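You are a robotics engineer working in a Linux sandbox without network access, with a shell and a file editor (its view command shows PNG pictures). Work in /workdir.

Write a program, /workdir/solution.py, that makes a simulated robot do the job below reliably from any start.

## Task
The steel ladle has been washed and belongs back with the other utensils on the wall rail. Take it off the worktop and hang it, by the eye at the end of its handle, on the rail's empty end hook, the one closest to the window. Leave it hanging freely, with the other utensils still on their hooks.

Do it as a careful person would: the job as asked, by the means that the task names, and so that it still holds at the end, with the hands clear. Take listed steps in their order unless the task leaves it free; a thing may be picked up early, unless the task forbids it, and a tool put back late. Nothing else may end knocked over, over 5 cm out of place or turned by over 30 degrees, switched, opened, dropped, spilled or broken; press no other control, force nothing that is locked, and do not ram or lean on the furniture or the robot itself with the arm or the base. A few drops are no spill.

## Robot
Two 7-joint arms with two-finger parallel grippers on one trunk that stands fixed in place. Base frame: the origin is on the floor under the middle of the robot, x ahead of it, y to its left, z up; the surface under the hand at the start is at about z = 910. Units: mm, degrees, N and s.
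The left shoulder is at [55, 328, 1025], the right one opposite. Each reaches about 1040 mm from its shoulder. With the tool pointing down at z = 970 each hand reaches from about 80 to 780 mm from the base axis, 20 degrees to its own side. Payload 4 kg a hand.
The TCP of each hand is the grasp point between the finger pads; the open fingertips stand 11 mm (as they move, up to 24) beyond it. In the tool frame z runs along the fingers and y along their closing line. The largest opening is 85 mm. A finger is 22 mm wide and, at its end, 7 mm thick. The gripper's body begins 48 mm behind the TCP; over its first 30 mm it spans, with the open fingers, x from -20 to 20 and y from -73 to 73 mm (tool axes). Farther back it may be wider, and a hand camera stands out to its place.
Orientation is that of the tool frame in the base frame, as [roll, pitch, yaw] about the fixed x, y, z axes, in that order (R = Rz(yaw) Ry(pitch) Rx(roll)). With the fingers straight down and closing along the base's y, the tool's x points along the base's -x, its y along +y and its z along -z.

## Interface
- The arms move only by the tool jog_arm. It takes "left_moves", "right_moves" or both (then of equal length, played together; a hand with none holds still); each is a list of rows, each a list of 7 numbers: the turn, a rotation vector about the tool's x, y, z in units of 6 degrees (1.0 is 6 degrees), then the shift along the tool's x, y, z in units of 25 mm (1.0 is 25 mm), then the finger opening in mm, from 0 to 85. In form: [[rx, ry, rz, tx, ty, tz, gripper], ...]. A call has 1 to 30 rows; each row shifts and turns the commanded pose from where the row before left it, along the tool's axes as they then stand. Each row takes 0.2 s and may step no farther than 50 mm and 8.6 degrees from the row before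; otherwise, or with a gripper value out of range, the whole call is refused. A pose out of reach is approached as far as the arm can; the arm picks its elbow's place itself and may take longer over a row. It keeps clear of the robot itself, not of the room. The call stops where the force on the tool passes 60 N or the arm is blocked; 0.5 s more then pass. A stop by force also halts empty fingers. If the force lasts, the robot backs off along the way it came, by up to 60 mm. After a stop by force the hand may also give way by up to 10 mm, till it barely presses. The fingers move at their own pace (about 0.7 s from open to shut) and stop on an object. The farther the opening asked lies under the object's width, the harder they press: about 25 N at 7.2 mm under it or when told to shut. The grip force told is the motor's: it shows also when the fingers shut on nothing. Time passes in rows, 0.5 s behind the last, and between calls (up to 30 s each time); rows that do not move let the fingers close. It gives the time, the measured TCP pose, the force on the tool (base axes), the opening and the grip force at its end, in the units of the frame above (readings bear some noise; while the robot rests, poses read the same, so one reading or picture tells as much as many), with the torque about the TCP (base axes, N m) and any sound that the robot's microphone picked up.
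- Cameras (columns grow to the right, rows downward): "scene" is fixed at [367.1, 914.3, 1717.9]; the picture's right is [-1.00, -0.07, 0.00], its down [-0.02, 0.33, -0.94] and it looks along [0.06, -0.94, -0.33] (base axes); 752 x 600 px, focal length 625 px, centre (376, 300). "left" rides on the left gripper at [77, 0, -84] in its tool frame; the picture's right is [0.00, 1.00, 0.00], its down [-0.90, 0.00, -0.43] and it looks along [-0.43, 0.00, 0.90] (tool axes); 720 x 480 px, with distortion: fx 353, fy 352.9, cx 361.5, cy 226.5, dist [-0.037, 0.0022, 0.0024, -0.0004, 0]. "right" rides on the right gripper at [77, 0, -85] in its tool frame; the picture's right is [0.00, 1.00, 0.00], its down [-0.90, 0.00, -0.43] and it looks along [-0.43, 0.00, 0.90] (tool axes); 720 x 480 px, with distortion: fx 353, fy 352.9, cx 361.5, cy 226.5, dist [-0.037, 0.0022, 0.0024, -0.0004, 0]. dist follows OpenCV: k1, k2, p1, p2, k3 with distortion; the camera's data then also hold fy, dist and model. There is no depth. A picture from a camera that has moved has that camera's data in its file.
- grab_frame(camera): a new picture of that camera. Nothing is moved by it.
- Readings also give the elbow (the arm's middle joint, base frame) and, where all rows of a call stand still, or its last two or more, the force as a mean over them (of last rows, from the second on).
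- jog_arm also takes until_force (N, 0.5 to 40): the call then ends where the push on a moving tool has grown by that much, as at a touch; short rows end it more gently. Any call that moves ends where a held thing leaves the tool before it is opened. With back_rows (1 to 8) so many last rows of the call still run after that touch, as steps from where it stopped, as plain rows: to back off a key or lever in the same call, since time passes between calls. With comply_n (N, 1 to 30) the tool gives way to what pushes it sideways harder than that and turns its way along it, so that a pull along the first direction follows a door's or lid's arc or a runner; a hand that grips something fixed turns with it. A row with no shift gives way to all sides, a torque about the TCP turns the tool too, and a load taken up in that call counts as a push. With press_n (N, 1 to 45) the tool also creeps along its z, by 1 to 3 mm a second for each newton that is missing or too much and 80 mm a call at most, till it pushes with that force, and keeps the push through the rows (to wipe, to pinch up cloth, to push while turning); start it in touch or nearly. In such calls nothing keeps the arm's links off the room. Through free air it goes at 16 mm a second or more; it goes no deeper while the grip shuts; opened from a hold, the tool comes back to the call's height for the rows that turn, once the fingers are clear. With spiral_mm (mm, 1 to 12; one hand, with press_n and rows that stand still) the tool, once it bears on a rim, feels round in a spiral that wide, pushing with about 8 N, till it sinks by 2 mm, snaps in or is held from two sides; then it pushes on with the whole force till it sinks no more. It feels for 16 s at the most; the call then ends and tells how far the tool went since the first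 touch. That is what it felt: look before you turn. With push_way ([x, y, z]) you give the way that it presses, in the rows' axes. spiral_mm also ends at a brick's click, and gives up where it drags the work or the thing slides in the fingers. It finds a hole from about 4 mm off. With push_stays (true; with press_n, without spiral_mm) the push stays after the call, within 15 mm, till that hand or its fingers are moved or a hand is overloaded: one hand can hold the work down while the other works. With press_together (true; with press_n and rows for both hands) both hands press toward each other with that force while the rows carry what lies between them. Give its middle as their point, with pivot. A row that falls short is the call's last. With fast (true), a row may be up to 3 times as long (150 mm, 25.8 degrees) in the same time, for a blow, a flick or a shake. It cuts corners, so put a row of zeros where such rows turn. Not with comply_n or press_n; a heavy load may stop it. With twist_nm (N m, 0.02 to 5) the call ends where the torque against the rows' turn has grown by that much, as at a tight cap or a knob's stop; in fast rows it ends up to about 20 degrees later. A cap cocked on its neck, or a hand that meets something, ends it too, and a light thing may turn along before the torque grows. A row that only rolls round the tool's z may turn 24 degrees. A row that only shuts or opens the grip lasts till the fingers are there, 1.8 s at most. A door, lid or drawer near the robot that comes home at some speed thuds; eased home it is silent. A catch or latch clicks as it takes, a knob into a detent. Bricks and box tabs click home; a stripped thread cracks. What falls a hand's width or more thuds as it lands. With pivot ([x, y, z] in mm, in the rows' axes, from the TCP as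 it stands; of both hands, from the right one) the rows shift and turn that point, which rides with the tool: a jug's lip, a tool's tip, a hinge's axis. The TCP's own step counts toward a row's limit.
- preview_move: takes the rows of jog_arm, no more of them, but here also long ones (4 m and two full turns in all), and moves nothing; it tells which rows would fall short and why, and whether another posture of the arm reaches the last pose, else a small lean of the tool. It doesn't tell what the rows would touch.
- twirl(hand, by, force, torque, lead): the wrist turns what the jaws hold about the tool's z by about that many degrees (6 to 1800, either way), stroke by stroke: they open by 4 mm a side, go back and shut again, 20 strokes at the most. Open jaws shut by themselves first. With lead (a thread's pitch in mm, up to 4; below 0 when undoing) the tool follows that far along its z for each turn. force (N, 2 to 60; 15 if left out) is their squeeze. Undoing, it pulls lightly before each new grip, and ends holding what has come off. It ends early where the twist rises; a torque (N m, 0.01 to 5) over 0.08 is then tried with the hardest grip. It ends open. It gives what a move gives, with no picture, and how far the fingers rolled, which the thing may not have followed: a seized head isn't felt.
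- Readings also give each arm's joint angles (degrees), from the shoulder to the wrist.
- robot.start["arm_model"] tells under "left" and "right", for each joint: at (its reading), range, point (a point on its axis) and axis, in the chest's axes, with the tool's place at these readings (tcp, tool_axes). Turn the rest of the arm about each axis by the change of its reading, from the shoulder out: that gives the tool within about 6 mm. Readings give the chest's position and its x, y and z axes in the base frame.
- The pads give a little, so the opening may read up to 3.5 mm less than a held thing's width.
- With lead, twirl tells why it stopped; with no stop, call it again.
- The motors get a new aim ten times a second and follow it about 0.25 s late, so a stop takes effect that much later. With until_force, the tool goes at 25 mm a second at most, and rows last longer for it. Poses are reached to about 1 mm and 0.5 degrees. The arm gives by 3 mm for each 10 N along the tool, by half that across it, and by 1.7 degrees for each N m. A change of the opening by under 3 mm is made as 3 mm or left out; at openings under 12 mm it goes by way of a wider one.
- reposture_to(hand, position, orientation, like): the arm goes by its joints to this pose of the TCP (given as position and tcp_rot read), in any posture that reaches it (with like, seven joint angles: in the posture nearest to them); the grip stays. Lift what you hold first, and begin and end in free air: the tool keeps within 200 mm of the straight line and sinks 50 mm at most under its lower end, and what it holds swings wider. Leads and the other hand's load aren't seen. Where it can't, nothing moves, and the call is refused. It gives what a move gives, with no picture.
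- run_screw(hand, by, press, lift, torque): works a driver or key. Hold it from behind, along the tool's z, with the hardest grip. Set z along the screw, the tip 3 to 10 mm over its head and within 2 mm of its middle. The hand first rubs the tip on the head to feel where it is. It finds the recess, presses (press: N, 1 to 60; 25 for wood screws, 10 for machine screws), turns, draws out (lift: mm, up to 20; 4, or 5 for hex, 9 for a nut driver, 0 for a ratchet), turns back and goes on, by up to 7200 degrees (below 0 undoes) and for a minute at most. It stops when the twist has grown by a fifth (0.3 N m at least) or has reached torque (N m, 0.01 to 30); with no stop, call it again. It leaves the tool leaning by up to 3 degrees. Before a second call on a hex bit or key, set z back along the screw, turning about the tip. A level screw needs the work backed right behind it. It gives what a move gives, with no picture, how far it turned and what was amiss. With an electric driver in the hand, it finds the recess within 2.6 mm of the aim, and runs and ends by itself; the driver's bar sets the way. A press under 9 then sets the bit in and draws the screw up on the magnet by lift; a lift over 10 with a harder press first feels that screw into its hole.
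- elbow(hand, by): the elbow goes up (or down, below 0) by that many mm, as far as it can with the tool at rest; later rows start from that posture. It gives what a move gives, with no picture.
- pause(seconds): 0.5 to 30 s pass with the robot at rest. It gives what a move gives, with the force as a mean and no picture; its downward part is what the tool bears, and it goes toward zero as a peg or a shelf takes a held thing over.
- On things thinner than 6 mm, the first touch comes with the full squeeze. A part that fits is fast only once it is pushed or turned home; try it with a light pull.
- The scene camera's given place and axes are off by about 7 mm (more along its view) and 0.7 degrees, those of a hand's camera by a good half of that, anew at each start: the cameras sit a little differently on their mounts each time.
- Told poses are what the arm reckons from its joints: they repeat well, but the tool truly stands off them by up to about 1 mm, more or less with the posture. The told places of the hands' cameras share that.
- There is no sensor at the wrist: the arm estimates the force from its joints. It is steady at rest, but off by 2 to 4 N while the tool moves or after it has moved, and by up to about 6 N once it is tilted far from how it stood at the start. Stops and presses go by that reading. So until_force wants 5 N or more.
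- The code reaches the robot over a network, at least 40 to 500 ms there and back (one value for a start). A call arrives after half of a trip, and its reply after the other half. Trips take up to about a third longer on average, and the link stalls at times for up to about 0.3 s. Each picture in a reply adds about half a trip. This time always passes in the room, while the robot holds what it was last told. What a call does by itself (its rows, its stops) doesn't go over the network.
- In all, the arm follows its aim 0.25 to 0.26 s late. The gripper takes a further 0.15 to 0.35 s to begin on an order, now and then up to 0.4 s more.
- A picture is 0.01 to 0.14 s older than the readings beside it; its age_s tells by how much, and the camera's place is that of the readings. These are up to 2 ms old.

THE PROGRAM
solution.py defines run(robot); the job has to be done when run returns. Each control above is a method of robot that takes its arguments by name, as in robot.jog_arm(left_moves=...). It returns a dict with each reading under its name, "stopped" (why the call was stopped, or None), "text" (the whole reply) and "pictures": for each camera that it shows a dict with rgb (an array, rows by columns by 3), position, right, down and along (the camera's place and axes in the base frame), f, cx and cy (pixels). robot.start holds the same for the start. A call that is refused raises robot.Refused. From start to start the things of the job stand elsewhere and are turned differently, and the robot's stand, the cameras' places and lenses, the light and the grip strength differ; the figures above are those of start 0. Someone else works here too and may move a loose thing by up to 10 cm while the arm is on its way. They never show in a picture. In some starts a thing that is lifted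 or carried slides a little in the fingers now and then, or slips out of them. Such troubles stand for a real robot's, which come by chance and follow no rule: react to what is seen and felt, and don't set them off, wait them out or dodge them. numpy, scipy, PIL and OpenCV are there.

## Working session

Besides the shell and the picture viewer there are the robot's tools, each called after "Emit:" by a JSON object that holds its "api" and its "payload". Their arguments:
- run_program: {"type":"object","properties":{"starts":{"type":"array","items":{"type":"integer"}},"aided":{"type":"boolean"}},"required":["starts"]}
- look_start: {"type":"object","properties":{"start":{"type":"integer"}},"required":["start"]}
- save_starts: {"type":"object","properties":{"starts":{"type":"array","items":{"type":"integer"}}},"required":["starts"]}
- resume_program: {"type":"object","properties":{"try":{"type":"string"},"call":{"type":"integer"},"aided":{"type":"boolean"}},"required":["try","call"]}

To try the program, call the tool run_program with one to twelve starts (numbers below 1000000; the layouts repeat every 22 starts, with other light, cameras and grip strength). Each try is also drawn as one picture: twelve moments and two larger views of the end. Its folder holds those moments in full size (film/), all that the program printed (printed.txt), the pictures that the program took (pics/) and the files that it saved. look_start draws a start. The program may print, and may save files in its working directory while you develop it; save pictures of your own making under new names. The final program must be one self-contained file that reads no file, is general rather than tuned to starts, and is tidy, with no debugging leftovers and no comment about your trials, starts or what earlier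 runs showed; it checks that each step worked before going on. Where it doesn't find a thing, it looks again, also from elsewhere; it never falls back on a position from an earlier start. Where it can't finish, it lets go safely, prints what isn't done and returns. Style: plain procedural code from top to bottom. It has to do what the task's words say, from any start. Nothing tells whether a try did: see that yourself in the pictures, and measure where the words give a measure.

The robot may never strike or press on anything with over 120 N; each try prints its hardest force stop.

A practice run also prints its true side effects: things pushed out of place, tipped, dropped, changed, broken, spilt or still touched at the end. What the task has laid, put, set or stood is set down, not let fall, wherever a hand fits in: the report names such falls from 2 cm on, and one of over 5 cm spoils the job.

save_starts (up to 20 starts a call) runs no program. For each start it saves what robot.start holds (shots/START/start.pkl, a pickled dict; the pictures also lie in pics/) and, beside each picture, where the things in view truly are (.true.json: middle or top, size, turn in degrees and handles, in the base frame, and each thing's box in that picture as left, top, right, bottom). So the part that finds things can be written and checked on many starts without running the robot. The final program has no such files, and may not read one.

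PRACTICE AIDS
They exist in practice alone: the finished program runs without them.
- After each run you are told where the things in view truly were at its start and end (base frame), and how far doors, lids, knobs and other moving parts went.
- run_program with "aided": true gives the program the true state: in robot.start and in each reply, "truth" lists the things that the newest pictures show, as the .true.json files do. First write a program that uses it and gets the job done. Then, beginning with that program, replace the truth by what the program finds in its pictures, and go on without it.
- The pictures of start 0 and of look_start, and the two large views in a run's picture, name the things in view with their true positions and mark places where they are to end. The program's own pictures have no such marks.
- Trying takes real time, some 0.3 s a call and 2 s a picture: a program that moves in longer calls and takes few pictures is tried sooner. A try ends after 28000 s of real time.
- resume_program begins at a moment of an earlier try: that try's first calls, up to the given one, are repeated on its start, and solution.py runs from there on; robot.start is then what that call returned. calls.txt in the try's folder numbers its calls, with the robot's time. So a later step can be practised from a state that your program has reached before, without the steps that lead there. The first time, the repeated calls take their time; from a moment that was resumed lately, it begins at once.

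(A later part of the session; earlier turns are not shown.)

Emit:
{"api": "run_program", "payload": {"starts": [16,7,6,13], "aided": true}}

```text
start 16: the program ran to its end; ended at 104 s after 47 calls; force stops 0; side effects: ladle is still touched; picture: runs/009_start16/film.png
truly, at the start (base frame, mm): ladle middle [405.0, 9.0, 954.0], turned -95.0 degrees; left utensil rail hook top [842.0, -430.0, 1555.0], turned -90.0 degrees; dishwasher tablet middle [580.0, -191.0, 917.0], turned 90.0 degrees; greasy plate middle [650.0, 300.0, 920.0], turned 90.0 degrees; dishwasher tablet middle [580.0, -71.0, 917.0], turned 140.0 degrees
truly, at the end (base frame, mm): ladle middle [529.0, 78.0, 1218.0], turned -39.0 degrees; left utensil rail hook top [842.0, -430.0, 1555.0], turned -90.0 degrees; whisk middle [843.0, -537.0, 1412.0], turned 92.0 degrees; dishwasher tablet middle [580.0, -71.0, 917.0], turned 140.0 degrees; slotted spoon middle [842.0, -730.0, 1397.0], turned 173.0 degrees; greasy plate middle [650.0, 300.0, 920.0], turned 90.0 degrees; top kitchen sink unit drawer middle [466.0, -48.0, 786.0], slid to 0.0 (shut 0.0, open 475.0); skimmer middle [842.0, -830.0, 1387.0], turned -175.0 degrees
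truly, parts that move: top kitchen sink unit drawer slides from 0 (shut) to 475 (open) mm: 0 at the start, 0 to 0 on the way, 0 at the end; second kitchen sink unit drawer slides from 0 (shut) to 475 (open) mm: 0 at the start, 0 to 0 on the way, 0 at the end
 954.0], 'yaw': -95.0, 'tilt': 0}
   #25 52.0 rep l [337.8, -155.4, 1185.6] [59, 22, -2, 56, 1, 84, -1] w 85.1 F [0.0, 0.8, -0.2]
   #26 pic 8 left {'centre': [405.0, 9.0, 954.0], 'yaw': -95.0, 'tilt': 0}
   search_ladle [[404.49, 12.35, 264.4, -2.57, -1.09], 0.4] 3.4s
   #27 58.2 rep l [398.0, 96.5, 1185.9] [38, 0, 6, 84, -4, 78, 11] w 85.1 F [0.0, -0.4, -0.2]
   #28 pic 9 left {'centre': [405.0, 9.0, 954.0], 'yaw': -95.0, 'tilt': 0}
   #29 61.0 rep l [317.5, 7.0, 1184.9] [49, 1, -5, 83, 4, 79, -12] w 85.1 F [0.3, 0.1, -0.6]
   #30 pic 10 left {'centre': [405.0, 9.0, 954.0], 'yaw': -95.0, 'tilt': 0}
   search_ladle [[407.58, 12.55, -94.58, 4.19, 0.91], 0.47] 1.6s
AT 190
   #31 67.2 rep l [363.0, -14.7, 1115.9] [50, 13, 0, 79, 1, 79, -71] w 85.1 F [1.0, -0.6, 0.9]
   #32 71.3 rep l [402.3, -25.6, 1034.8] [48, 26, 3, 75, -1, 79, -130] w 85.1 F [0.9, -0.3, 0.0]
   #33 pic 11 left {'centre': [405.0, 9.0, 954.0], 'yaw': -95.0, 'tilt': 0}
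   #34 75.0 jog l [402.1, -25.7, 974.7] [48, 28, 3, 82, -2, 70, -130] w 85.1 F [1.4, -0.4, 0.5]
   #35 pic 12 left {'centre': [405.0, 9.0, 954.0], 'yaw': -95.0, 'tilt': 0}
   #36 77.7 jog l [402.1, -25.6, 939.8] [48, 30, 3, 86, -2, 64, -130] w 39.7 F [-0.1, -0.9, 1.7]
   #37 80.6 jog l [402.3, -25.7, 932.3] [48, 31, 3, 87, -2, 63, -129] w 39.7 F [1.6, 0.9, 1.2] stopped in row 11 (left hand): the force on the tool changed by as much as was asked; the commanded pose now lies on the row's lin
   #38 81.8 jog l [402.3, -25.7, 934.6] [48, 30, 3, 87, -2, 63, -129] w 39.7 F [1.6, -0.7, -1.3]
   #39 84.0 jog l [402.2, -25.8, 934.8] [48, 30, 3, 87, -2, 63, -130] w 12.2 F [1.4, -1.5, 1.3]
   #40 pic 13 left {'centre': [404.0, 9.0, 954.0], 'yaw': -95.0, 'tilt': 1}
   #41 86.8 jog l [401.3, -26.5, 1035.4] [48, 26, 4, 75, -1, 79, -130] w 12.2 F [0.9, 0.1, -1.2]
   #42 pic 14 left {'centre': [404.0, 9.0, 1054.0], 'yaw': -95.0, 'tilt': 1}
   #43 92.0 rep l [595.3, 17.2, 1048.2] [33, 18, 1, 104, 14, 12, -74] w 12.2 F [1.2, 0.8, -0.9]
solution.py:552: UserWarning: Gimbal lock detected. Setting third angle to zero since it is not possible to uniquely determine all angles.
  try: _run(_Spy(robot))
   #44 96.8 rep l [550.0, 60.4, 1189.9] [19, 9, 1, 133, 25, -55, -15] w 12.2 F [1.2, -0.7, 0.1]
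   #45 pic 15 left {'centre': [529.0, 78.0, 1218.0], 'yaw': -39.0, 'tilt': 98}
   #46 103.0 pau r [600.0, -499.9, 1559.7] [-29, -3, 7, 82, 88, -35, -95] w 85.1 F [1.7, -5.2, 6.6]
   #47 pic 16 left {'centre': [529.0, 78.0, 1218.0], 'yaw': -39.0, 'tilt': 98}

start 7: the program ran to its end; ended at 53 s after 30 calls; force stops 0; side effects: none; picture: runs/009_start7/film.png
truly, at the start (base frame, mm): ladle middle [317.0, -284.0, 954.0], turned 56.0 degrees; left utensil rail hook top [792.0, -480.0, 1555.0], turned -90.0 degrees; dishwasher tablet middle [530.0, -241.0, 917.0], turned 90.0 degrees; dishwasher tablet middle [530.0, -181.0, 917.0], turned 115.0 degrees; greasy plate middle [600.0, 250.0, 920.0], turned 90.0 degrees; dishwasher tablet middle [530.0, -121.0, 917.0], turned 140.0 degrees; top kitchen sink unit drawer middle [416.0, -98.0, 786.0], slid to 0.0 (shut 0.0, open 475.0)
truly, at the end (base frame, mm): ladle middle [317.0, -284.0, 954.0], turned 56.0 degrees; left utensil rail hook top [792.0, -480.0, 1555.0], turned -90.0 degrees; whisk middle [793.0, -587.0, 1412.0], turned 92.0 degrees; slotted spoon middle [792.0, -780.0, 1397.0], turned 173.0 degrees; dishwasher tablet middle [530.0, -241.0, 917.0], turned 90.0 degrees; dishwasher tablet middle [530.0, -181.0, 917.0], turned 115.0 degrees; dishwasher tablet middle [530.0, -121.0, 917.0], turned 140.0 degrees
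truly, parts that move: top kitchen sink unit drawer slides from 0 (shut) to 475 (open) mm: 0 at the start, 0 to 0 on the way, 0 at the end
, 954.0], 'yaw': 56.0, 'tilt': 0}
   #8 14.8 rep r [569.9, -510.2, 1449.2] [-36, -2, 4, 111, 47, -55, -48] w 85.1 F [1.2, 2.5, 2.3]
   #9 pic 2 right {'centre': [317.0, -284.0, 954.0], 'yaw': 56.0, 'tilt': 0}
   mount_error [2.91, -3.67, -2.95, 0.18] 0.5s
   search_hook [[791.72, -479.22, 1553.02], 0.65] 2.2s
   #10 19.8 rep r [716.7, -549.0, 1497.4] [-30, 16, 1, 81, 49, -41, -53] w 85.1 F [0.8, 2.1, 0.1]
   #11 pic 3 right {'centre': [317.0, -284.0, 954.0], 'yaw': 56.0, 'tilt': 0}
   #12 21.8 rep r [716.5, -478.9, 1478.3] [-23, 12, 0, 90, 35, -38, -37] w 85.1 F [0.1, 1.6, 0.7]
   #13 pic 4 right {'centre': [317.0, -284.0, 954.0], 'yaw': 56.0, 'tilt': 0}
   #14 23.8 rep r [721.7, -393.9, 1502.9] [-12, 9, -2, 89, 20, -29, -20] w 85.1 F [2.6, 3.3, 0.8]
   #15 pic 5 right {'centre': [317.0, -284.0, 954.0], 'yaw': 56.0, 'tilt': 0}
   #16 25.1 jog r [681.9, -394.4, 1502.7] [-13, 4, -2, 95, 21, -31, -22] w 85.1 F [0.7, 3.2, 2.2]
   refine_hook [[793.04, -479.58, 1553.13], 0.65] 0.2s
HOOK [ 793.04099706 -479.57883066 1553.13370059]
   #17 28.0 rep r [642.6, -432.9, 1556.5] [-21, 0, 2, 88, 55, -33, -59] w 85.1 F [0.8, 2.8, 0.9]
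   #18 30.7 rep r [600.2, -500.0, 1560.0] [-27, -3, 8, 82, 89, -35, -96] w 85.1 F [1.0, 2.7, 2.7]
   mount_error [-0.45, 1.8, 10.54, 0.56] 0.1s
   #19 34.2 rep l [347.0, 269.1, 1156.2] [-60, -16, -55, 93, -10, 88, -105] w 85.1 F [0.9, -0.5, -1.5]
   #20 37.7 rep l [316.4, 221.9, 1179.3] [-15, -17, -28, 95, -5, 85, -53] w 85.1 F [0.4, -0.2, -1.6]
   #21 41.1 rep l [295.3, 182.9, 1184.9] [31, -18, -1, 98, 0, 82, 0] w 85.1 F [0.4, -0.9, -2.8]
   #22 pic 6 left {'centre': [317.0, -284.0, 954.0], 'yaw': 56.0, 'tilt': 0}
   #23 43.0 rep l [327.8, 16.3, 1185.8] [46, 1, -3, 83, 0, 78, -1] w 85.1 F [1.2, -1.2, -0.9]
   #24 pic 7 left {'centre': [317.0, -284.0, 954.0], 'yaw': 56.0, 'tilt': 0}
   #25 45.3 rep l [337.9, -155.3, 1185.0] [59, 22, -3, 57, 2, 84, -1] w 85.1 F [0.4, -1.2, -1.4]
   #26 pic 8 left {'centre': [317.0, -284.0, 954.0], 'yaw': 56.0, 'tilt': 0}
   search_ladle [[314.13, -282.86, 56.57, 6.72, 2.09], 0.46] 3.6s
   #27 50.6 rep l [346.8, -202.5, 1185.2] [60, 30, -1, 44, -1, 89, 6] w 85.1 F [0.1, -0.6, -2.4]
   #28 pic 9 left {'centre': [317.0, -284.0, 954.0], 'yaw': 56.0, 'tilt': 0}
   #29 52.3 rep l [236.6, -249.2, 1185.5] [74, 30, -2, 43, 3, 89, -7] w 85.1 F [0.5, -0.5, -1.5]
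   #30 pic 10 left {'centre': [317.0, -284.0, 954.0], 'yaw': 56.0, 'tilt': 0}
   search_ladle [[315.98, -283.14, 55.73, 2.96, 0.61], 0.53] 1.7s
AT 130
UNREACH

start 6: the program ran to its end; ended at 99 s after 49 calls; force stops 0; side effects: ladle is still touched; picture: runs/009_start6/film.png
truly, at the start (base frame, mm): ladle middle [286.0, 12.0, 949.0], turned -19.0 degrees; left utensil rail hook top [792.0, -430.0, 1555.0], turned -90.0 degrees; dishwasher tablet middle [530.0, -191.0, 917.0], turned 90.0 degrees; greasy plate middle [600.0, 300.0, 920.0], turned 90.0 degrees; dishwasher tablet middle [530.0, -131.0, 917.0], turned 115.0 degrees; dishwasher tablet middle [530.0, -71.0, 917.0], turned 140.0 degrees
truly, at the end (base frame, mm): ladle middle [539.0, 67.0, 1225.0], turned 138.0 degrees; left utensil rail hook top [792.0, -430.0, 1555.0], turned -90.0 degrees; whisk middle [793.0, -537.0, 1412.0], turned 92.0 degrees; dishwasher tablet middle [530.0, -71.0, 917.0], turned 140.0 degrees; dishwasher tablet middle [530.0, -131.0, 917.0], turned 115.0 degrees; slotted spoon middle [792.0, -730.0, 1397.0], turned 173.0 degrees; greasy plate middle [600.0, 300.0, 920.0], turned 90.0 degrees; dishwasher tablet middle [530.0, -191.0, 917.0], turned 90.0 degrees; skimmer middle [792.0, -830.0, 1387.0], turned -175.0 degrees
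'yaw': -19.0, 'tilt': 3}
   search_ladle [[287.77, 11.76, -19.27, 0.29, 2.83], 0.56] 3.6s
   #27 52.8 rep l [296.7, 99.3, 1185.9] [39, -10, -1, 93, -4, 80, 14] w 85.2 F [0.4, 0.5, 0.0]
   #28 pic 9 left {'centre': [286.0, 12.0, 949.0], 'yaw': -19.0, 'tilt': 3}
   #29 55.3 rep l [199.6, 27.9, 1185.6] [66, -10, -3, 92, 4, 80, -15] w 85.2 F [-0.3, 1.0, 0.4]
   #30 pic 10 left {'centre': [286.0, 12.0, 949.0], 'yaw': -19.0, 'tilt': 3}
   search_ladle [[288.03, 12.61, -19.18, 2.09, 2.74], 0.51] 1.6s
AT 190
   #31 60.7 rep l [238.2, 8.5, 1141.3] [66, -1, 3, 92, 3, 78, 39] w 85.2 F [1.2, 1.1, 0.7]
   #32 64.2 rep l [280.2, -0.9, 1090.9] [54, 8, -4, 90, 2, 76, 92] w 85.2 F [0.4, 0.5, -0.4]
   #33 67.7 rep l [319.3, 0.6, 1034.8] [46, 16, -7, 90, 2, 74, 145] w 85.2 F [0.4, -0.3, 0.2]
   #34 pic 11 left {'centre': [286.0, 12.0, 949.0], 'yaw': -19.0, 'tilt': 3}
   #35 71.0 jog l [318.6, 0.8, 974.5] [46, 19, -8, 97, 3, 64, 145] w 85.2 F [0.4, 0.2, 1.5]
   #36 pic 12 left {'centre': [286.0, 12.0, 949.0], 'yaw': -19.0, 'tilt': 3}
   #37 73.3 jog l [320.0, 0.6, 940.4] [46, 22, -8, 100, 4, 58, 144] w 40.3 F [0.9, 0.5, -0.2]
   #38 76.1 jog l [318.8, 0.4, 932.5] [46, 22, -8, 101, 4, 57, 143] w 40.3 F [-0.4, 0.5, 0.9] stopped in row 11 (left hand): the force on the tool changed by as much as was asked; the commanded pose now lies on the row's lin
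   #39 76.9 jog l [318.4, 0.7, 935.3] [46, 22, -8, 101, 4, 57, 143] w 40.3 F [0.0, 1.4, -0.5]
   #40 78.6 jog l [318.4, 0.6, 935.4] [46, 22, -8, 101, 4, 57, 143] w 11.3 F [0.2, 1.0, -0.2]
   #41 pic 13 left {'centre': [285.0, 11.0, 949.0], 'yaw': -19.0, 'tilt': 3}
   #42 80.9 jog l [318.8, 1.1, 1035.5] [44, 16, -10, 89, 3, 74, 144] w 11.3 F [0.3, 0.2, -1.6]
   #43 pic 14 left {'centre': [286.0, 11.0, 1049.0], 'yaw': -19.0, 'tilt': 3}
   #44 84.8 rep l [478.4, -8.6, 1021.9] [36, 14, -6, 104, 10, 31, 92] w 11.3 F [1.9, 0.6, -1.1]
   #45 88.8 rep l [565.7, 16.8, 1084.7] [24, 12, -6, 118, 16, -12, 40] w 11.3 F [0.4, 0.6, -0.6]
solution.py:552: UserWarning: Gimbal lock detected. Setting third angle to zero since it is not possible to uniquely determine all angles.
  try: _run(_Spy(robot))
   #46 92.4 rep l [550.4, 59.7, 1189.7] [15, 10, -3, 133, 25, -55, -14] w 11.3 F [0.2, 1.6, -1.1]
   #47 pic 15 left {'centre': [539.0, 67.0, 1224.0], 'yaw': 138.0, 'tilt': 88}
   #48 98.5 pau r [599.9, -500.1, 1559.7] [-35, -2, 1, 82, 88, -35, -94] w 85.2 F [-0.1, 0.5, -4.1]
   #49 pic 16 left {'centre': [539.0, 67.0, 1225.0], 'yaw': 138.0, 'tilt': 88}

start 13: the program ran to its end; ended at 94 s after 47 calls; force stops 0; side effects: ladle is still touched; picture: runs/009_start13/film.png
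truly, at the start (base frame, mm): ladle middle [422.0, -215.0, 954.0], turned -174.0 degrees; left utensil rail hook top [892.0, -430.0, 1555.0], turned -90.0 degrees; dishwasher tablet middle [630.0, -191.0, 917.0], turned 90.0 degrees; dishwasher tablet middle [630.0, -131.0, 917.0], turned 115.0 degrees; greasy plate middle [700.0, 300.0, 920.0], turned 90.0 degrees; dishwasher tablet middle [630.0, -71.0, 917.0], turned 140.0 degrees
truly, at the end (base frame, mm): ladle middle [536.0, 73.0, 1203.0], turned -42.0 degrees; left utensil rail hook top [892.0, -430.0, 1555.0], turned -90.0 degrees; whisk middle [893.0, -537.0, 1412.0], turned 92.0 degrees; dishwasher tablet middle [630.0, -191.0, 917.0], turned 90.0 degrees; greasy plate middle [700.0, 300.0, 920.0], turned 90.0 degrees; slotted spoon middle [892.0, -730.0, 1397.0], turned 173.0 degrees; top kitchen sink unit drawer middle [516.0, -48.0, 786.0], slid to 0.0 (shut 0.0, open 475.0)
truly, parts that move: top kitchen sink unit drawer slides from 0 (shut) to 475 (open) mm: 0 at the start, 0 to 0 on the way, 0 at the end
   #25 49.1 rep l [337.4, -155.6, 1185.2] [59, 22, -2, 56, 2, 84, -2] w 85.2 F [1.4, 0.2, -0.9]
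   #26 pic 8 left {'centre': [422.0, -215.0, 954.0], 'yaw': -174.0, 'tilt': 0}
   search_ladle [[422.83, -213.06, -173.61, -3.08, 0.81], 0.42] 3.5s
   #27 54.3 rep l [436.2, -128.5, 1185.2] [49, 28, -1, 47, -2, 87, 6] w 85.2 F [-0.9, -0.4, -1.3]
   #28 pic 9 left {'centre': [422.0, -215.0, 954.0], 'yaw': -174.0, 'tilt': 0}
   #29 56.2 rep l [336.5, -196.2, 1185.7] [63, 28, -2, 47, 3, 88, -8] w 85.2 F [0.8, 1.4, 0.1]
   #30 pic 10 left {'centre': [422.0, -215.0, 954.0], 'yaw': -174.0, 'tilt': 0}
   search_ladle [[160.62, -447.88, -0.94, 36.4, -0.33], 0.45] 1.7s
AT 170
   #31 62.0 rep l [407.7, -216.4, 1035.2] [58, 54, 0, 22, 0, 104, -63] w 85.2 F [1.8, 0.6, 1.6]
   #32 pic 11 left {'centre': [422.0, -215.0, 954.0], 'yaw': -174.0, 'tilt': 0}
   #33 65.6 jog l [405.8, -216.7, 974.5] [58, 52, 0, 38, 0, 90, -63] w 85.2 F [1.1, 0.1, -0.6]
   #34 pic 12 left {'centre': [422.0, -215.0, 954.0], 'yaw': -174.0, 'tilt': 0}
   #35 68.1 jog l [406.6, -216.3, 940.2] [58, 52, 0, 43, 0, 84, -64] w 40.0 F [1.8, 0.5, 0.5]
   #36 71.3 jog l [406.8, -216.4, 932.5] [57, 53, 0, 44, 0, 83, -64] w 40.4 F [2.6, 1.0, 1.3] stopped in row 12 (left hand): the force on the tool changed by as much as was asked; the commanded pose now lies on the row's lin
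   #37 72.2 jog l [407.5, -216.1, 935.2] [57, 53, 0, 44, 0, 84, -63] w 40.0 F [2.9, 0.8, 0.8]
   #38 73.9 jog l [406.7, -216.6, 935.5] [57, 53, 0, 44, 0, 84, -64] w 12.8 F [2.5, 0.4, 0.8]
   #39 pic 13 left {'centre': [422.0, -214.0, 954.0], 'yaw': -173.0, 'tilt': 0}
   #40 76.3 jog l [407.7, -216.8, 1035.6] [58, 55, 0, 20, 0, 105, -64] w 12.8 F [2.7, 0.8, -1.6]
   #41 pic 14 left {'centre': [421.0, -215.0, 1054.0], 'yaw': -174.0, 'tilt': 3}
   #42 80.3 rep l [615.5, -159.4, 1041.8] [44, 40, 1, 58, 8, 52, -47] w 12.8 F [-1.1, 0.3, -1.8]
   #43 83.9 rep l [675.2, -41.0, 1102.1] [31, 24, 0, 96, 16, -2, -31] w 12.8 F [-2.9, 1.0, -0.9]
solution.py:552: UserWarning: Gimbal lock detected. Setting third angle to zero since it is not possible to uniquely determine all angles.
  try: _run(_Spy(robot))
   #44 87.4 rep l [549.9, 60.9, 1189.6] [16, 9, -2, 133, 25, -55, -15] w 12.8 F [-3.9, 0.1, -2.8]
   #45 pic 15 left {'centre': [536.0, 73.0, 1203.0], 'yaw': -42.0, 'tilt': 94}
   #46 93.6 pau r [600.2, -500.2, 1559.9] [-32, -3, 3, 82, 88, -35, -94] w 85.2 F [-5.0, -1.9, 1.8]
   #47 pic 16 left {'centre': [536.0, 73.0, 1203.0], 'yaw': -42.0, 'tilt': 94}
```

```bash
cd /workdir && cat main.py
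```

```text
"""Hang the ladle on the wall rail's end hook.

The eye is the curled end of the flat handle, so the handle has to meet the wall edge on. The left
hand pinches the handle's edges from above and stands the ladle up, the right hand takes it over by
its faces and lowers the eye onto the hook. Things are found by fitting their outlines to the edges
in the hand cameras' pictures. Units: mm, degrees, N; base frame unless said otherwise.
"""
import cv2
import numpy as np
from scipy.spatial.transform import Rotation

X, Y, Z = np.eye(3)
WORKTOP = 910.0
OPEN = 85.0

# The ladle's frame: x along the handle from the eye to the bowl, y across it, z to the bowl's side.
# The handle from the tip of its curl on: x, y, z, half width, half thickness.
HANDLE = np.array([
    [21.0, 0, -22.6, 4.0, 0.7], [17.0, 0, -21.8, 6.2, 0.8], [11.0, 0, -20.6, 7.8, 0.9],
    [5.2, 0, -19.0, 8.3, 1.0], [1.8, 0, -16.9, 8.7, 1.0], [0.0, 0, -13.2, 9.0, 1.1],
    [0.7, 0, -9.0, 9.2, 1.2], [2.9, 0, -4.3, 9.5, 1.3], [5.4, 0, -1.3, 9.7, 1.4],
    [9.0, 0, 0.2, 9.8, 1.5], [30, 0, 0, 9.6, 1.6], [70, 0, 0, 8.4, 1.5], [110, 0, 0, 7.0, 1.4],
    [150, 0, 0, 5.6, 1.3], [190, 0, 0.2, 5.2, 1.1], [225, 0, 2.7, 5.4, 1.0], [258, 0, 5.2, 6.3, 1.0]])
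RIM_CENTRE = np.array([260.0, 0, 46.6])
RIM_RADIUS = 41.4
BOWL_AXIS = np.array([0.9976, 0, -0.069])
EYE = np.array([1.3, 0, -12.7])           # where the inside of the curl rests on a hook
HANG_LEAN = 11.0                          # of the handle, with the weight right under the eye
PICK_AT = 150.0                           # along the handle
TAKE_AT = 65.0
TAKE_TILT = 20.0                          # the right hand points upward, to reach the rail

# A hook's frame: the base's axes, at the middle of the wire in the bottom of its U.
HOOK = np.array([
    [-14.7, 0, 18.8], [-14.7, 0, 8.5], [-14.0, 0, 5.2], [-12.2, 0, 2.5], [-9.5, 0, 0.6], [-6.2, 0, 0],
    [6.2, 0, 0], [9.5, 0, 0.6], [12.2, 0, 2.5], [14.0, 0, 5.2], [14.7, 0, 8.5], [14.7, 0, 46]])
WIRE_RADIUS = 1.6
HOOK_SPACING = 100.0
RAIL_END = np.array([22.0, 50.0, 54.5])
RAIL_RADIUS = 5.4

CAMERA_AT = np.array([77.0, 0, -84.5])    # in the tool's frame
CAMERA_TILT = 25.5
# The part of a hand camera's picture that the open gripper may cover.
GRIPPER_AREA = np.array([[0, 350], [70, 350], [150, 285], [185, 262], [262, 262], [266, 350], [230, 435],
                         [490, 435], [454, 350], [458, 262], [535, 262], [570, 285], [650, 350],
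                         [720, 350], [720, 480], [0, 480]], np.int32)


# ---------------------------------------------------------------- geometry

def unit(v):
    return v / (np.linalg.norm(v, axis=-1, keepdims=True) + 1e-12)


def turn(axis, degrees):
    """Rotation matrix, or a stack of them for an array of angles."""
    return Rotation.from_rotvec(np.radians(degrees)[..., None] * axis).as_matrix()


def heading(v):
    return np.degrees(np.arctan2(v[1], v[0]))


def pointing(yaw, pitch):
    """Tool axes with the fingers at this heading and slope, and the camera on the upper or far side."""
    return turn(Z, yaw) @ turn(Y, -pitch) @ np.column_stack([Z, -Y, X])


def along_path(path, lengths):
    """The rows of a polyline at these arc lengths, and its directions there."""
    arc = np.r_[0, np.cumsum(np.linalg.norm(np.diff(path[:, :3], axis=0), axis=1))]
    here, before, after = (np.column_stack([np.interp(lengths + d, arc, column) for column in path.T])
                           for d in (0, -1, 1))
    return here, unit((after - before)[:, :3])


def on_handle(x):
    return np.array([x, 0, 0])


# ---------------------------------------------------------------- arms

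def arm_model(start, hand):
    model = start["arm_model"][hand]
    origin, axes = np.array(start["chest position"]), np.array(start["chest axes"]).T
    return {"at": np.array(model["at"]), "range": np.array(model["range"]),
            "point": np.array(model["point"]) @ axes.T + origin, "axis": unit(np.array(model["axis"]) @ axes.T),
            "tcp": axes @ model["tcp"] + origin,
            "axes": Rotation.from_matrix(axes @ np.array(model["tool_axes"]).T).as_matrix()}


def forward(arm, joints):
    """The tool's place and axes, and each joint's point and axis."""
    turns = Rotation.from_rotvec(np.radians(joints - arm["at"])[:, None] * arm["axis"]).as_matrix()
    R, shift, points, axes = np.eye(3), np.zeros(3), [], []
    for point, axis, step in zip(arm["point"], arm["axis"], turns):
        points.append(R @ point + shift)
        axes.append(R @ axis)
        R = R @ step
        shift = points[-1] - R @ point
    return R @ arm["tcp"] + shift, R @ arm["axes"], np.array(points), np.array(axes)


def posture_for(arm, place, R):
    """Joint angles for a tool pose, with the elbow up and clear of the limits; None if out of reach."""
    low, high = arm["range"].T + [[4], [-4]]
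    reach = place - 310 * R[:, 2] - arm["point"][1]
    bend = 60 if R[2, 2] < -0.6 else -40
    best, least = None, np.inf
    for roll in (0, -130, 130) if bend > 0 else (0,):
        q = np.array([heading(reach) * np.sign(arm["axis"][0, 2]), 20, 0, 90, 0, bend, roll])
        for i in range(50):
            p, axes, points, hinges = forward(arm, q)
            error = np.r_[(place - p) / 300, Rotation.from_matrix(R @ axes.T).as_rotvec()]
            J = np.vstack([np.cross(hinges, p - points).T / 300, hinges.T])
            inverse = J.T @ np.linalg.inv(J @ J.T + 1e-3 * np.eye(6))
            strain = (2 * q - low - high) / (high - low)
            wish = -0.3 * strain ** 9 - np.radians(q) * [0, 0, 0.3, 0, 0.05, 0, 0]
            step = inverse @ error + (i < 40) * (wish - inverse @ J @ wish)
            q = np.clip(q + np.degrees(step) * min(1, 0.4 / (np.abs(step).max() + 1e-9)), low, high)
        cost = np.sum(strain ** 4) + abs(q[2]) / 60
        if np.linalg.norm(error) < 2e-3 and points[3, 2] > WORKTOP + 200 and cost < least:
            best, least = q, cost
    return best


def tool(rig, hand):
    now = rig["now"]
    return (np.array(now[hand + "_position"], float),
            Rotation.from_euler("xyz", now[hand + "_tcp_rot"], degrees=True).as_matrix())


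def opening(rig, hand):
    return rig["now"][hand + "_gripper_width"]


def is_at(rig, hand, place, R):
    p, axes = tool(rig, hand)
    return np.linalg.norm(p - place) < 4 and Rotation.from_matrix(axes.T @ R).magnitude() < np.radians(2)


def jog(rig, hand, place, R=None, step=25.0, **limits):
    """Move the tool in a straight line. True if it arrived without a stop."""
    p, axes = tool(rig, hand)
    R = axes if R is None else R
    swing = Rotation.from_matrix(axes.T @ R).as_rotvec(degrees=True)
    count = int(max(np.linalg.norm(place - p) / step, np.linalg.norm(swing) / 6)) + 1
    rows = []
    for _ in range(count):
        rows.append(np.r_[swing / 6 / count, axes.T @ (place - p) / 25 / count, rig["grip"][hand]].tolist())
        axes = axes @ Rotation.from_rotvec(swing / count, degrees=True).as_matrix()
    for first in range(0, count, 30):
        rig["now"] = rig["robot"].jog_arm(**{hand + "_moves": rows[first:first + 30]}, **limits)
        if rig["now"]["stopped"]:
            return False
    return is_at(rig, hand, place, R)


def shift(rig, hand, by, **options):
    return jog(rig, hand, tool(rig, hand)[0] + by, **options)


def set_grip(rig, hand, width):
    rig["grip"][hand] = float(width)
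    rig["now"] = rig["robot"].jog_arm(**{hand + "_moves": [[0, 0, 0, 0, 0, 0, float(width)]] * 3})


def travel(rig, hand, place, R):
    """Take the tool through free air by the arm's joints, so that the posture is known on arrival."""
    arm = rig["arms"][hand]
    goal = posture_for(arm, place, R)
    if goal is None:
        return False
    begin = np.array(rig["now"][hand + "_joint angles"])
    share = 1 / (int(np.abs(goal - begin).max() / 70) + 1)
    done, stride = 0.0, share
    while done < 0.999:
        part = min(done + stride, 1.0)
        joints = begin + (goal - begin) * part
        p, axes = (place, R) if part > 0.999 else forward(arm, joints)[:2]
        try:
            rig["now"] = rig["robot"].reposture_to(
                hand=hand, position=p.tolist(), like=joints.tolist(),
                orientation=Rotation.from_matrix(axes).as_euler("xyz", degrees=True).tolist())
        except rig["robot"].Refused:
            if stride > share / 3:
                stride /= 2
                continue
            jog(rig, hand, p, axes)
        if rig["now"]["stopped"]:
            return False
        done, stride = part, share
    return is_at(rig, hand, place, R) or jog(rig, hand, place, R)


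# ---------------------------------------------------------------- pictures

def edge_map(rgb):
    """Sharp edges as (cos, sin) of twice their direction, of length 0 to 1. Soft gleams drop out."""
    grey = np.log(rgb.astype(np.float32).mean(axis=2) + 20)
    fine, coarse = ((cv2.Sobel(g, cv2.CV_32F, 1, 0) + 1j * cv2.Sobel(g, cv2.CV_32F, 0, 1)) / 8
                    for g in (cv2.GaussianBlur(grey, (0, 0), blur) for blur in (0.8, 3.0)))
    sharp = np.maximum(np.abs(fine) - np.abs(coarse), 0)
    noise = max(3 * np.median(np.abs(fine)), 0.012)
    edges = sharp / (sharp + noise) * (fine / (np.abs(fine) + 1e-9)) ** 2
    return np.dstack([edges.real, edges.imag]).astype(np.float32)


def as_view(picture, tool_pose):
    view = {key: np.array(picture[key], float) for key in ("position", "right", "down", "along")}
    edges = edge_map(picture["rgb"])
    view.update(rgb=picture["rgb"], tool=tool_pose, dist=np.array(picture.get("dist", np.zeros(5)), float),
                focal=np.array([picture["f"], picture.get("fy", picture["f"])]),
                centre=np.array([picture["cx"], picture["cy"]]), free=np.ones(edges.shape[:2], np.float32),
                edges={blur: cv2.GaussianBlur(edges, (0, 0), blur) * (1 + blur / 2) if blur else edges
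                       for blur in (0, 1, 2, 4)})
    return view


def look(rig, hand):
    return as_view(rig["robot"].grab_frame(camera=hand)["pictures"][hand], tool(rig, hand))


def corrected(view, mount):
    """The view with its camera where it truly sits, and with the open gripper masked out."""
    roll = turn(view["along"], mount[3])
    return dict(view, position=view["position"] + view["tool"][1] @ mount[:3], right=roll @ view["right"],
                down=roll @ view["down"], free=cv2.fillPoly(view["free"].copy(), [GRIPPER_AREA], 0))


def project(view, points):
    d = points - view["position"]
    depth = np.maximum(d @ view["along"], 1)
    x, y = d @ view["right"] / depth, d @ view["down"] / depth
    k1, k2, p1, p2, k3 = view["dist"]
    r = np.minimum(x * x + y * y, 3)
    scale = 1 + r * (k1 + r * (k2 + r * k3))
    return np.stack([x * scale + 2 * p1 * x * y + p2 * (r + 2 * x * x),
                     y * scale + p1 * (r + 2 * y * y) + 2 * p2 * x * y], -1) * view["focal"] + view["centre"]


def on_level(view, pixels, height):
    """Where the rays through these pixels meet a level plane."""
    flat = cv2.undistortPoints(((pixels - view["centre"]) / view["focal"])[:, None], np.eye(3), view["dist"])[:, 0]
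    rays = flat[:, :1] * view["right"] + flat[:, 1:] * view["down"] + view["along"]
    return view["position"] + rays * (height - view["position"][2]) / np.minimum(rays[:, 2:], -1e-3)


def edge_support(view, points, directions, blur):
    """For (candidates, points, 3) of an outline: how well an edge runs along each, and if it is in view."""
    pixels = project(view, points)
    run = project(view, points + directions) - pixels
    pixels = np.clip(pixels, -10, 2000).astype(np.float32)
    edge = cv2.remap(view["edges"][blur], pixels, None, cv2.INTER_LINEAR)
    seen = cv2.remap(view["free"], pixels, None, cv2.INTER_NEAREST)
    a, b = run[..., 0], run[..., 1]
    return seen * (edge[..., 0] * (b * b - a * a) - edge[..., 1] * 2 * a * b) / (a * a + b * b + 1e-6), seen


def rod_outline(camera, centres, directions, wide, thick):
    """Both outlines of a rod whose section has the half axes wide and thick."""
    outward = np.cross(directions, centres - camera)
    a, b = ((outward * axis).sum(-1, keepdims=True) for axis in (wide, thick))
    side = (a * wide + b * thick) / np.sqrt(a * a + b * b + 1e-9)
    return (np.concatenate([centres + side, centres - side], -2),
            np.concatenate([np.broadcast_to(directions, side.shape)] * 2, -2))


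def grid(*axes):
    return np.stack(np.meshgrid(*axes, indexing="ij"), -1).reshape(-1, len(axes)).astype(float)


def best_fit(score, candidates, spread, tries=3, blur=2):
    """Maximise score(rows of parameters, blur): pick the best distinct candidates and climb from each."""
    values = np.concatenate([score(candidates[i:i + 2000], blur) for i in range(0, len(candidates), 2000)])
    random = np.random.default_rng(0)
    results = []
    for _ in range(min(tries, len(candidates))):
        x = candidates[np.argmax(values)]
        values[np.all(np.abs(candidates - x) <= 2 * np.array(spread), axis=1)] = -np.inf
        root = np.diag(np.array(spread, float))
        for level in (blur, 2, 2, 1, 1, 1, 1, 0, 0, 0, 0, 0):
            cloud = x + random.standard_normal((200, len(x))) @ root.T
            top = cloud[np.argsort(-score(cloud, level))[:20]]
            x = top.mean(axis=0)
            root = np.linalg.cholesky(0.75 * np.cov(top.T) + 0.25 * root @ root.T + 1e-9 * np.eye(len(x)))
        results.append((x, float(score(x[None], 0)[0])))
    return max(results, key=lambda result: result[1])


def mount_error(views):
    """How a hand's camera sits off its told place (shift in tool axes, roll), from the open fingertips."""
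    lines = (([10.5, 1, 9.7], [10.5, 5.5, 9.7], 8), ([6, 0, 11], [-6, 0, 11], 10),
             ([-11, 0, 6], [-11, 0, -20], 14), ([11, 7, 6], [11, 7, -2], 6))
    finger = np.vstack([np.linspace(a, b, count) for a, b, count in lines]) + Y * (OPEN / 2 + 0.1)
    runs = np.vstack([np.tile(unit(np.subtract(b, a)), (count, 1)) for a, b, count in lines])
    points, runs = (np.vstack([rows, rows * [1, -1, 1]]) for rows in (finger, runs))

    def score(errors, blur):
        seen_as = (points - errors[:, None, :3] - CAMERA_AT) @ turn(turn(Y, -CAMERA_TILT) @ Z, errors[:, 3])
        return np.mean([edge_support(view, view["tool"][0] + (seen_as + CAMERA_AT) @ view["tool"][1].T,
                                     runs @ view["tool"][1].T, blur)[0].mean(axis=1) for view in views], axis=0)

    sideways = np.arange(-12, 13, 1.2)
    error, quality = best_fit(score, grid(sideways, sideways, np.arange(-18, 19, 2), [0]), [1.2, 1.2, 2.5, 0.6])
    return error if quality > 0.3 else np.zeros(4)


# ---------------------------------------------------------------- finding the hook

def hook_score(views, rows, blur, with_neighbours):
    """Rows are places of the end hook. The rail has to begin beside it and not run on beyond."""
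    wire, wire_runs = along_path(HOOK, np.arange(1, 85, 3.0))
    across = np.tile(Y * WIRE_RADIUS, (len(wire), 1))
    parts = [(wire, wire_runs, across, np.cross(wire_runs, across), 1.0)]
    rail = [(np.arange(5, 150, 15), 0.5)]
    if with_neighbours:
        rail = [(np.arange(5, 300, 20), 1.0), (np.arange(-8, -60, -8), -1.0)]
        for k in (1, 2):
            parts.append((wire[18:] - Y * HOOK_SPACING * k, Z, Y * WIRE_RADIUS, X * WIRE_RADIUS, 0.7))
    parts += [(RAIL_END - np.outer(lengths, Y), Y, X * RAIL_RADIUS, Z * RAIL_RADIUS, weight)
              for lengths, weight in rail]
    total = count = 0
    for view in views:
        for centres, runs, wide, thick, weight in parts:
            outline = rod_outline(view["position"], centres + rows[:, None], runs, wide, thick)
            total = total + weight * edge_support(view, *outline, blur)[0].sum(axis=1)
            count += max(weight, 0) * 2 * len(centres)
    return total / count


def search_hook(views):
    """The end hook anywhere in the first view, at any distance within the arm's reach."""
    def score(rows, blur):
        return hook_score(views, rows, blur, True)

    camera = views[0]["position"]
    rows = grid(np.arange(220, 600, 30), np.arange(-0.75, 0.45, 0.016), np.arange(-0.25, 0.45, 0.025))
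    places = camera + rows[:, :1] * np.column_stack([np.ones(len(rows)), rows[:, 1:]])
    return best_fit(score, places, [10, 5, 5], tries=6, blur=4)


def refine_hook(views, guess):
    def score(rows, blur):
        return hook_score(views, rows, blur, False)

    near = np.arange(-6, 7, 1.5)
    return best_fit(score, guess + grid(np.arange(-15, 16, 3), near, near), [2, 1, 1])


def find_hook(rig, first_view):
    """Look at the wall beside the window with the right hand. The end hook's place, or None."""
    facing = pointing(0, TAKE_TILT)
    for aside, up in ((0, 0), (90, -60), (-90, 60)):
        views = []
        for place in ([570, -430, 1480], [570, -350, 1520], [570, -510, 1450]):
            if travel(rig, "right", np.add(place, [0, aside, up]), facing):
                views.append(look(rig, "right"))
        if len(views) < 2:
            continue
        mount = rig["mount"]["right"] = mount_error(views + [first_view])
        rough, quality = search_hook([corrected(view, mount) for view in views])
        if quality < 0.2:
            continue
        views = []
        for offset in ([-75, -70, -55], [-75, 0, -75], [-70, 85, -50]):
            if travel(rig, "right", rough + offset, facing):
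                views.append(corrected(look(rig, "right"), mount))
        shift(rig, "right", -X * 40)
        if len(views) >= 2:
            hook, quality = refine_hook(views, rough)
            if quality > 0.25:
                return hook
    return None


# ---------------------------------------------------------------- finding the ladle

def ladle_score(views, origins, axes, blur, lengths, with_bowl):
    """Mean edge support of the ladle's outline, over these arc lengths of the handle and maybe the bowl."""
    section, runs = along_path(HANDLE, lengths)
    wide, thick = section[:, 3:4] * Y, np.cross(runs, Y) * section[:, 4:5]
    angles = np.linspace(0, 2 * np.pi, 32, endpoint=False)[:, None]
    spokes = np.cos(angles) * Y + np.sin(angles) * np.cross(BOWL_AXIS, Y)
    rim = np.broadcast_to(RIM_CENTRE + RIM_RADIUS * spokes, (len(origins), 32, 3))
    rim_runs = np.broadcast_to(np.cross(BOWL_AXIS, spokes), rim.shape)
    fan = np.linspace(-1.25, 1.25, 10)[:, None]
    total = count = 0
    for view in views:
        camera = (view["position"] - origins)[:, None] @ axes
        points, directions = rod_outline(camera, section[:, :3], runs, wide, thick)
        if with_bowl:
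            # The bowl's bottom is a disc of radius 17, rounded off by 21.
            sight = unit(RIM_CENTRE + 19 * BOWL_AXIS - camera)
            side = unit(np.cross(sight, BOWL_AXIS))
            outward = np.cos(fan) * np.cross(side, sight) + np.sin(fan) * side
            radial = unit(outward - (outward @ BOWL_AXIS)[..., None] * BOWL_AXIS)
            points = np.concatenate([points, rim, RIM_CENTRE + 19 * BOWL_AXIS + 17 * radial + 21 * outward], 1)
            directions = np.concatenate([directions, rim_runs, np.cross(sight, outward)], 1)
        back = axes.transpose(0, 2, 1)
        support, seen = edge_support(view, origins[:, None] + points @ back, directions @ back, blur)
        total, count = total + support.sum(axis=1), count + seen.sum(axis=1)
    return total / np.maximum(count, 0.7 * points.shape[1] * np.sqrt(len(views)))


def lying_pose(rows):
    """Rows: x, y of the handle's middle, yaw, roll, and how far the eye's end dips below its rest."""
    roll = np.radians(rows[:, 3:4])
    curl = HANDLE[:10]
    lowest = ((curl[:, 2] - RIM_CENTRE[2]) * np.cos(roll) - curl[:, 3] * np.abs(np.sin(roll))).min(axis=1) - 1
    height = 42 + 2.5 * np.cos(roll[:, 0]) ** 2
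    pitch = np.degrees(np.arcsin((-lowest - height) / 240)) - rows[:, 4]
    axes = turn(Z, rows[:, 2]) @ turn(Y, pitch) @ turn(X, rows[:, 3])
    middle = axes @ on_handle(150)
    return np.column_stack([rows[:, :2] - middle[:, :2], WORKTOP + height - (axes @ RIM_CENTRE)[:, 2]]), axes


def lying_score(views, rows, blur):
    lengths = np.r_[8, 16, 22, 27, 32, np.arange(42, 290, 10)]
    return (ladle_score(views, *lying_pose(rows), blur, lengths, True)
            - 0.002 * rows[:, 4] ** 2 - 0.02 * (rows[:, 3] / 90) ** 2)


def search_ladle(views):
    """Try every long straight edge on the worktop as the handle."""
    candidates = []
    for view in views:
        grey = cv2.createCLAHE(3.0, (6, 4)).apply(cv2.cvtColor(view["rgb"], cv2.COLOR_RGB2GRAY))
        lines = cv2.createLineSegmentDetector().detect(grey)[0]
        if lines is None:
            continue
        pixels = lines.reshape(-1, 2, 2).astype(float)
        ends = on_level(view, pixels.reshape(-1, 2), WORKTOP + 15)[:, :2].reshape(-1, 2, 2)
        middles, spans = ends.mean(axis=1), ends[:, 1] - ends[:, 0]
        column, row = pixels.mean(axis=1).astype(int).clip(0, np.array(grey.shape[::-1]) - 1).T
        length = np.linalg.norm(spans, axis=1) * view["free"][row, column] * (np.linalg.norm(middles, axis=1) < 850)
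        for k in np.argsort(-length)[:25]:
            if length[k] < 25:
                break
            run = unit(spans[k])
            rows = grid(np.arange(-130, 131, 7), [-7, 0, 7], heading(run) + np.array([0, 180]), [-50, 0, 50], [0])
            rows[:, :2] = middles[k] + rows[:, :1] * run + rows[:, 1:2] * [-run[1], run[0]]
            candidates.append(rows)
    if not candidates:
        return None, 0.0
    return best_fit(lambda rows, blur: lying_score(views, rows, blur), np.vstack(candidates),
                    [5, 5, 2, 15, 0.7], tries=10, blur=4)


def refine_ladle(views, guess):
    rows = guess + grid([-5, 0, 5], [-5, 0, 5], [-2, 0, 2], np.arange(-30, 31, 10), [0])
    return best_fit(lambda rows, blur: lying_score(views, rows, blur), rows, [2.5, 2.5, 1, 6, 1])


def look_down_at(rig, hand, spot, aside=0.0):
    """A view of this spot of the worktop from above, or None if the arm doesn't get there."""
    target = np.array([spot[0], spot[1], WORKTOP])
    yaw = heading(target - rig["arms"][hand]["point"][1])
    for pitch in (-72, -60, -48):
        R = pointing(yaw, pitch)
        camera = target - R @ turn(Y, 10 - CAMERA_TILT) @ Z * 380 + R[:, 1] * aside
        if travel(rig, hand, camera - R @ CAMERA_AT, R):
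            return corrected(look(rig, hand), rig["mount"][hand])
    return None


def held_pose(rows, origin, axes, at):
    """Rows: a shift and a turn of a held ladle about the gripped spot of its handle, in its own axes."""
    turned = axes @ Rotation.from_rotvec(rows[:, 3:], degrees=True).as_matrix()
    return origin + (on_handle(at) + rows[:, :3]) @ axes.T - turned @ on_handle(at), turned


def fit_held(views, origin, axes, at, candidates, give, lengths, with_bowl=False):
    """Fit a ladle that is held or hung near a known pose; give is how far each parameter may stray."""
    def score(rows, blur):
        strain = ((rows / give) ** 2).sum(axis=1)
        return ladle_score(views, *held_pose(rows, origin, axes, at), blur, lengths, with_bowl) - 0.01 * strain

    row, quality = best_fit(score, candidates, np.minimum(give, 2.0))
    origins, turned = held_pose(row[None], origin, axes, at)
    return origins[0], turned[0], quality
```

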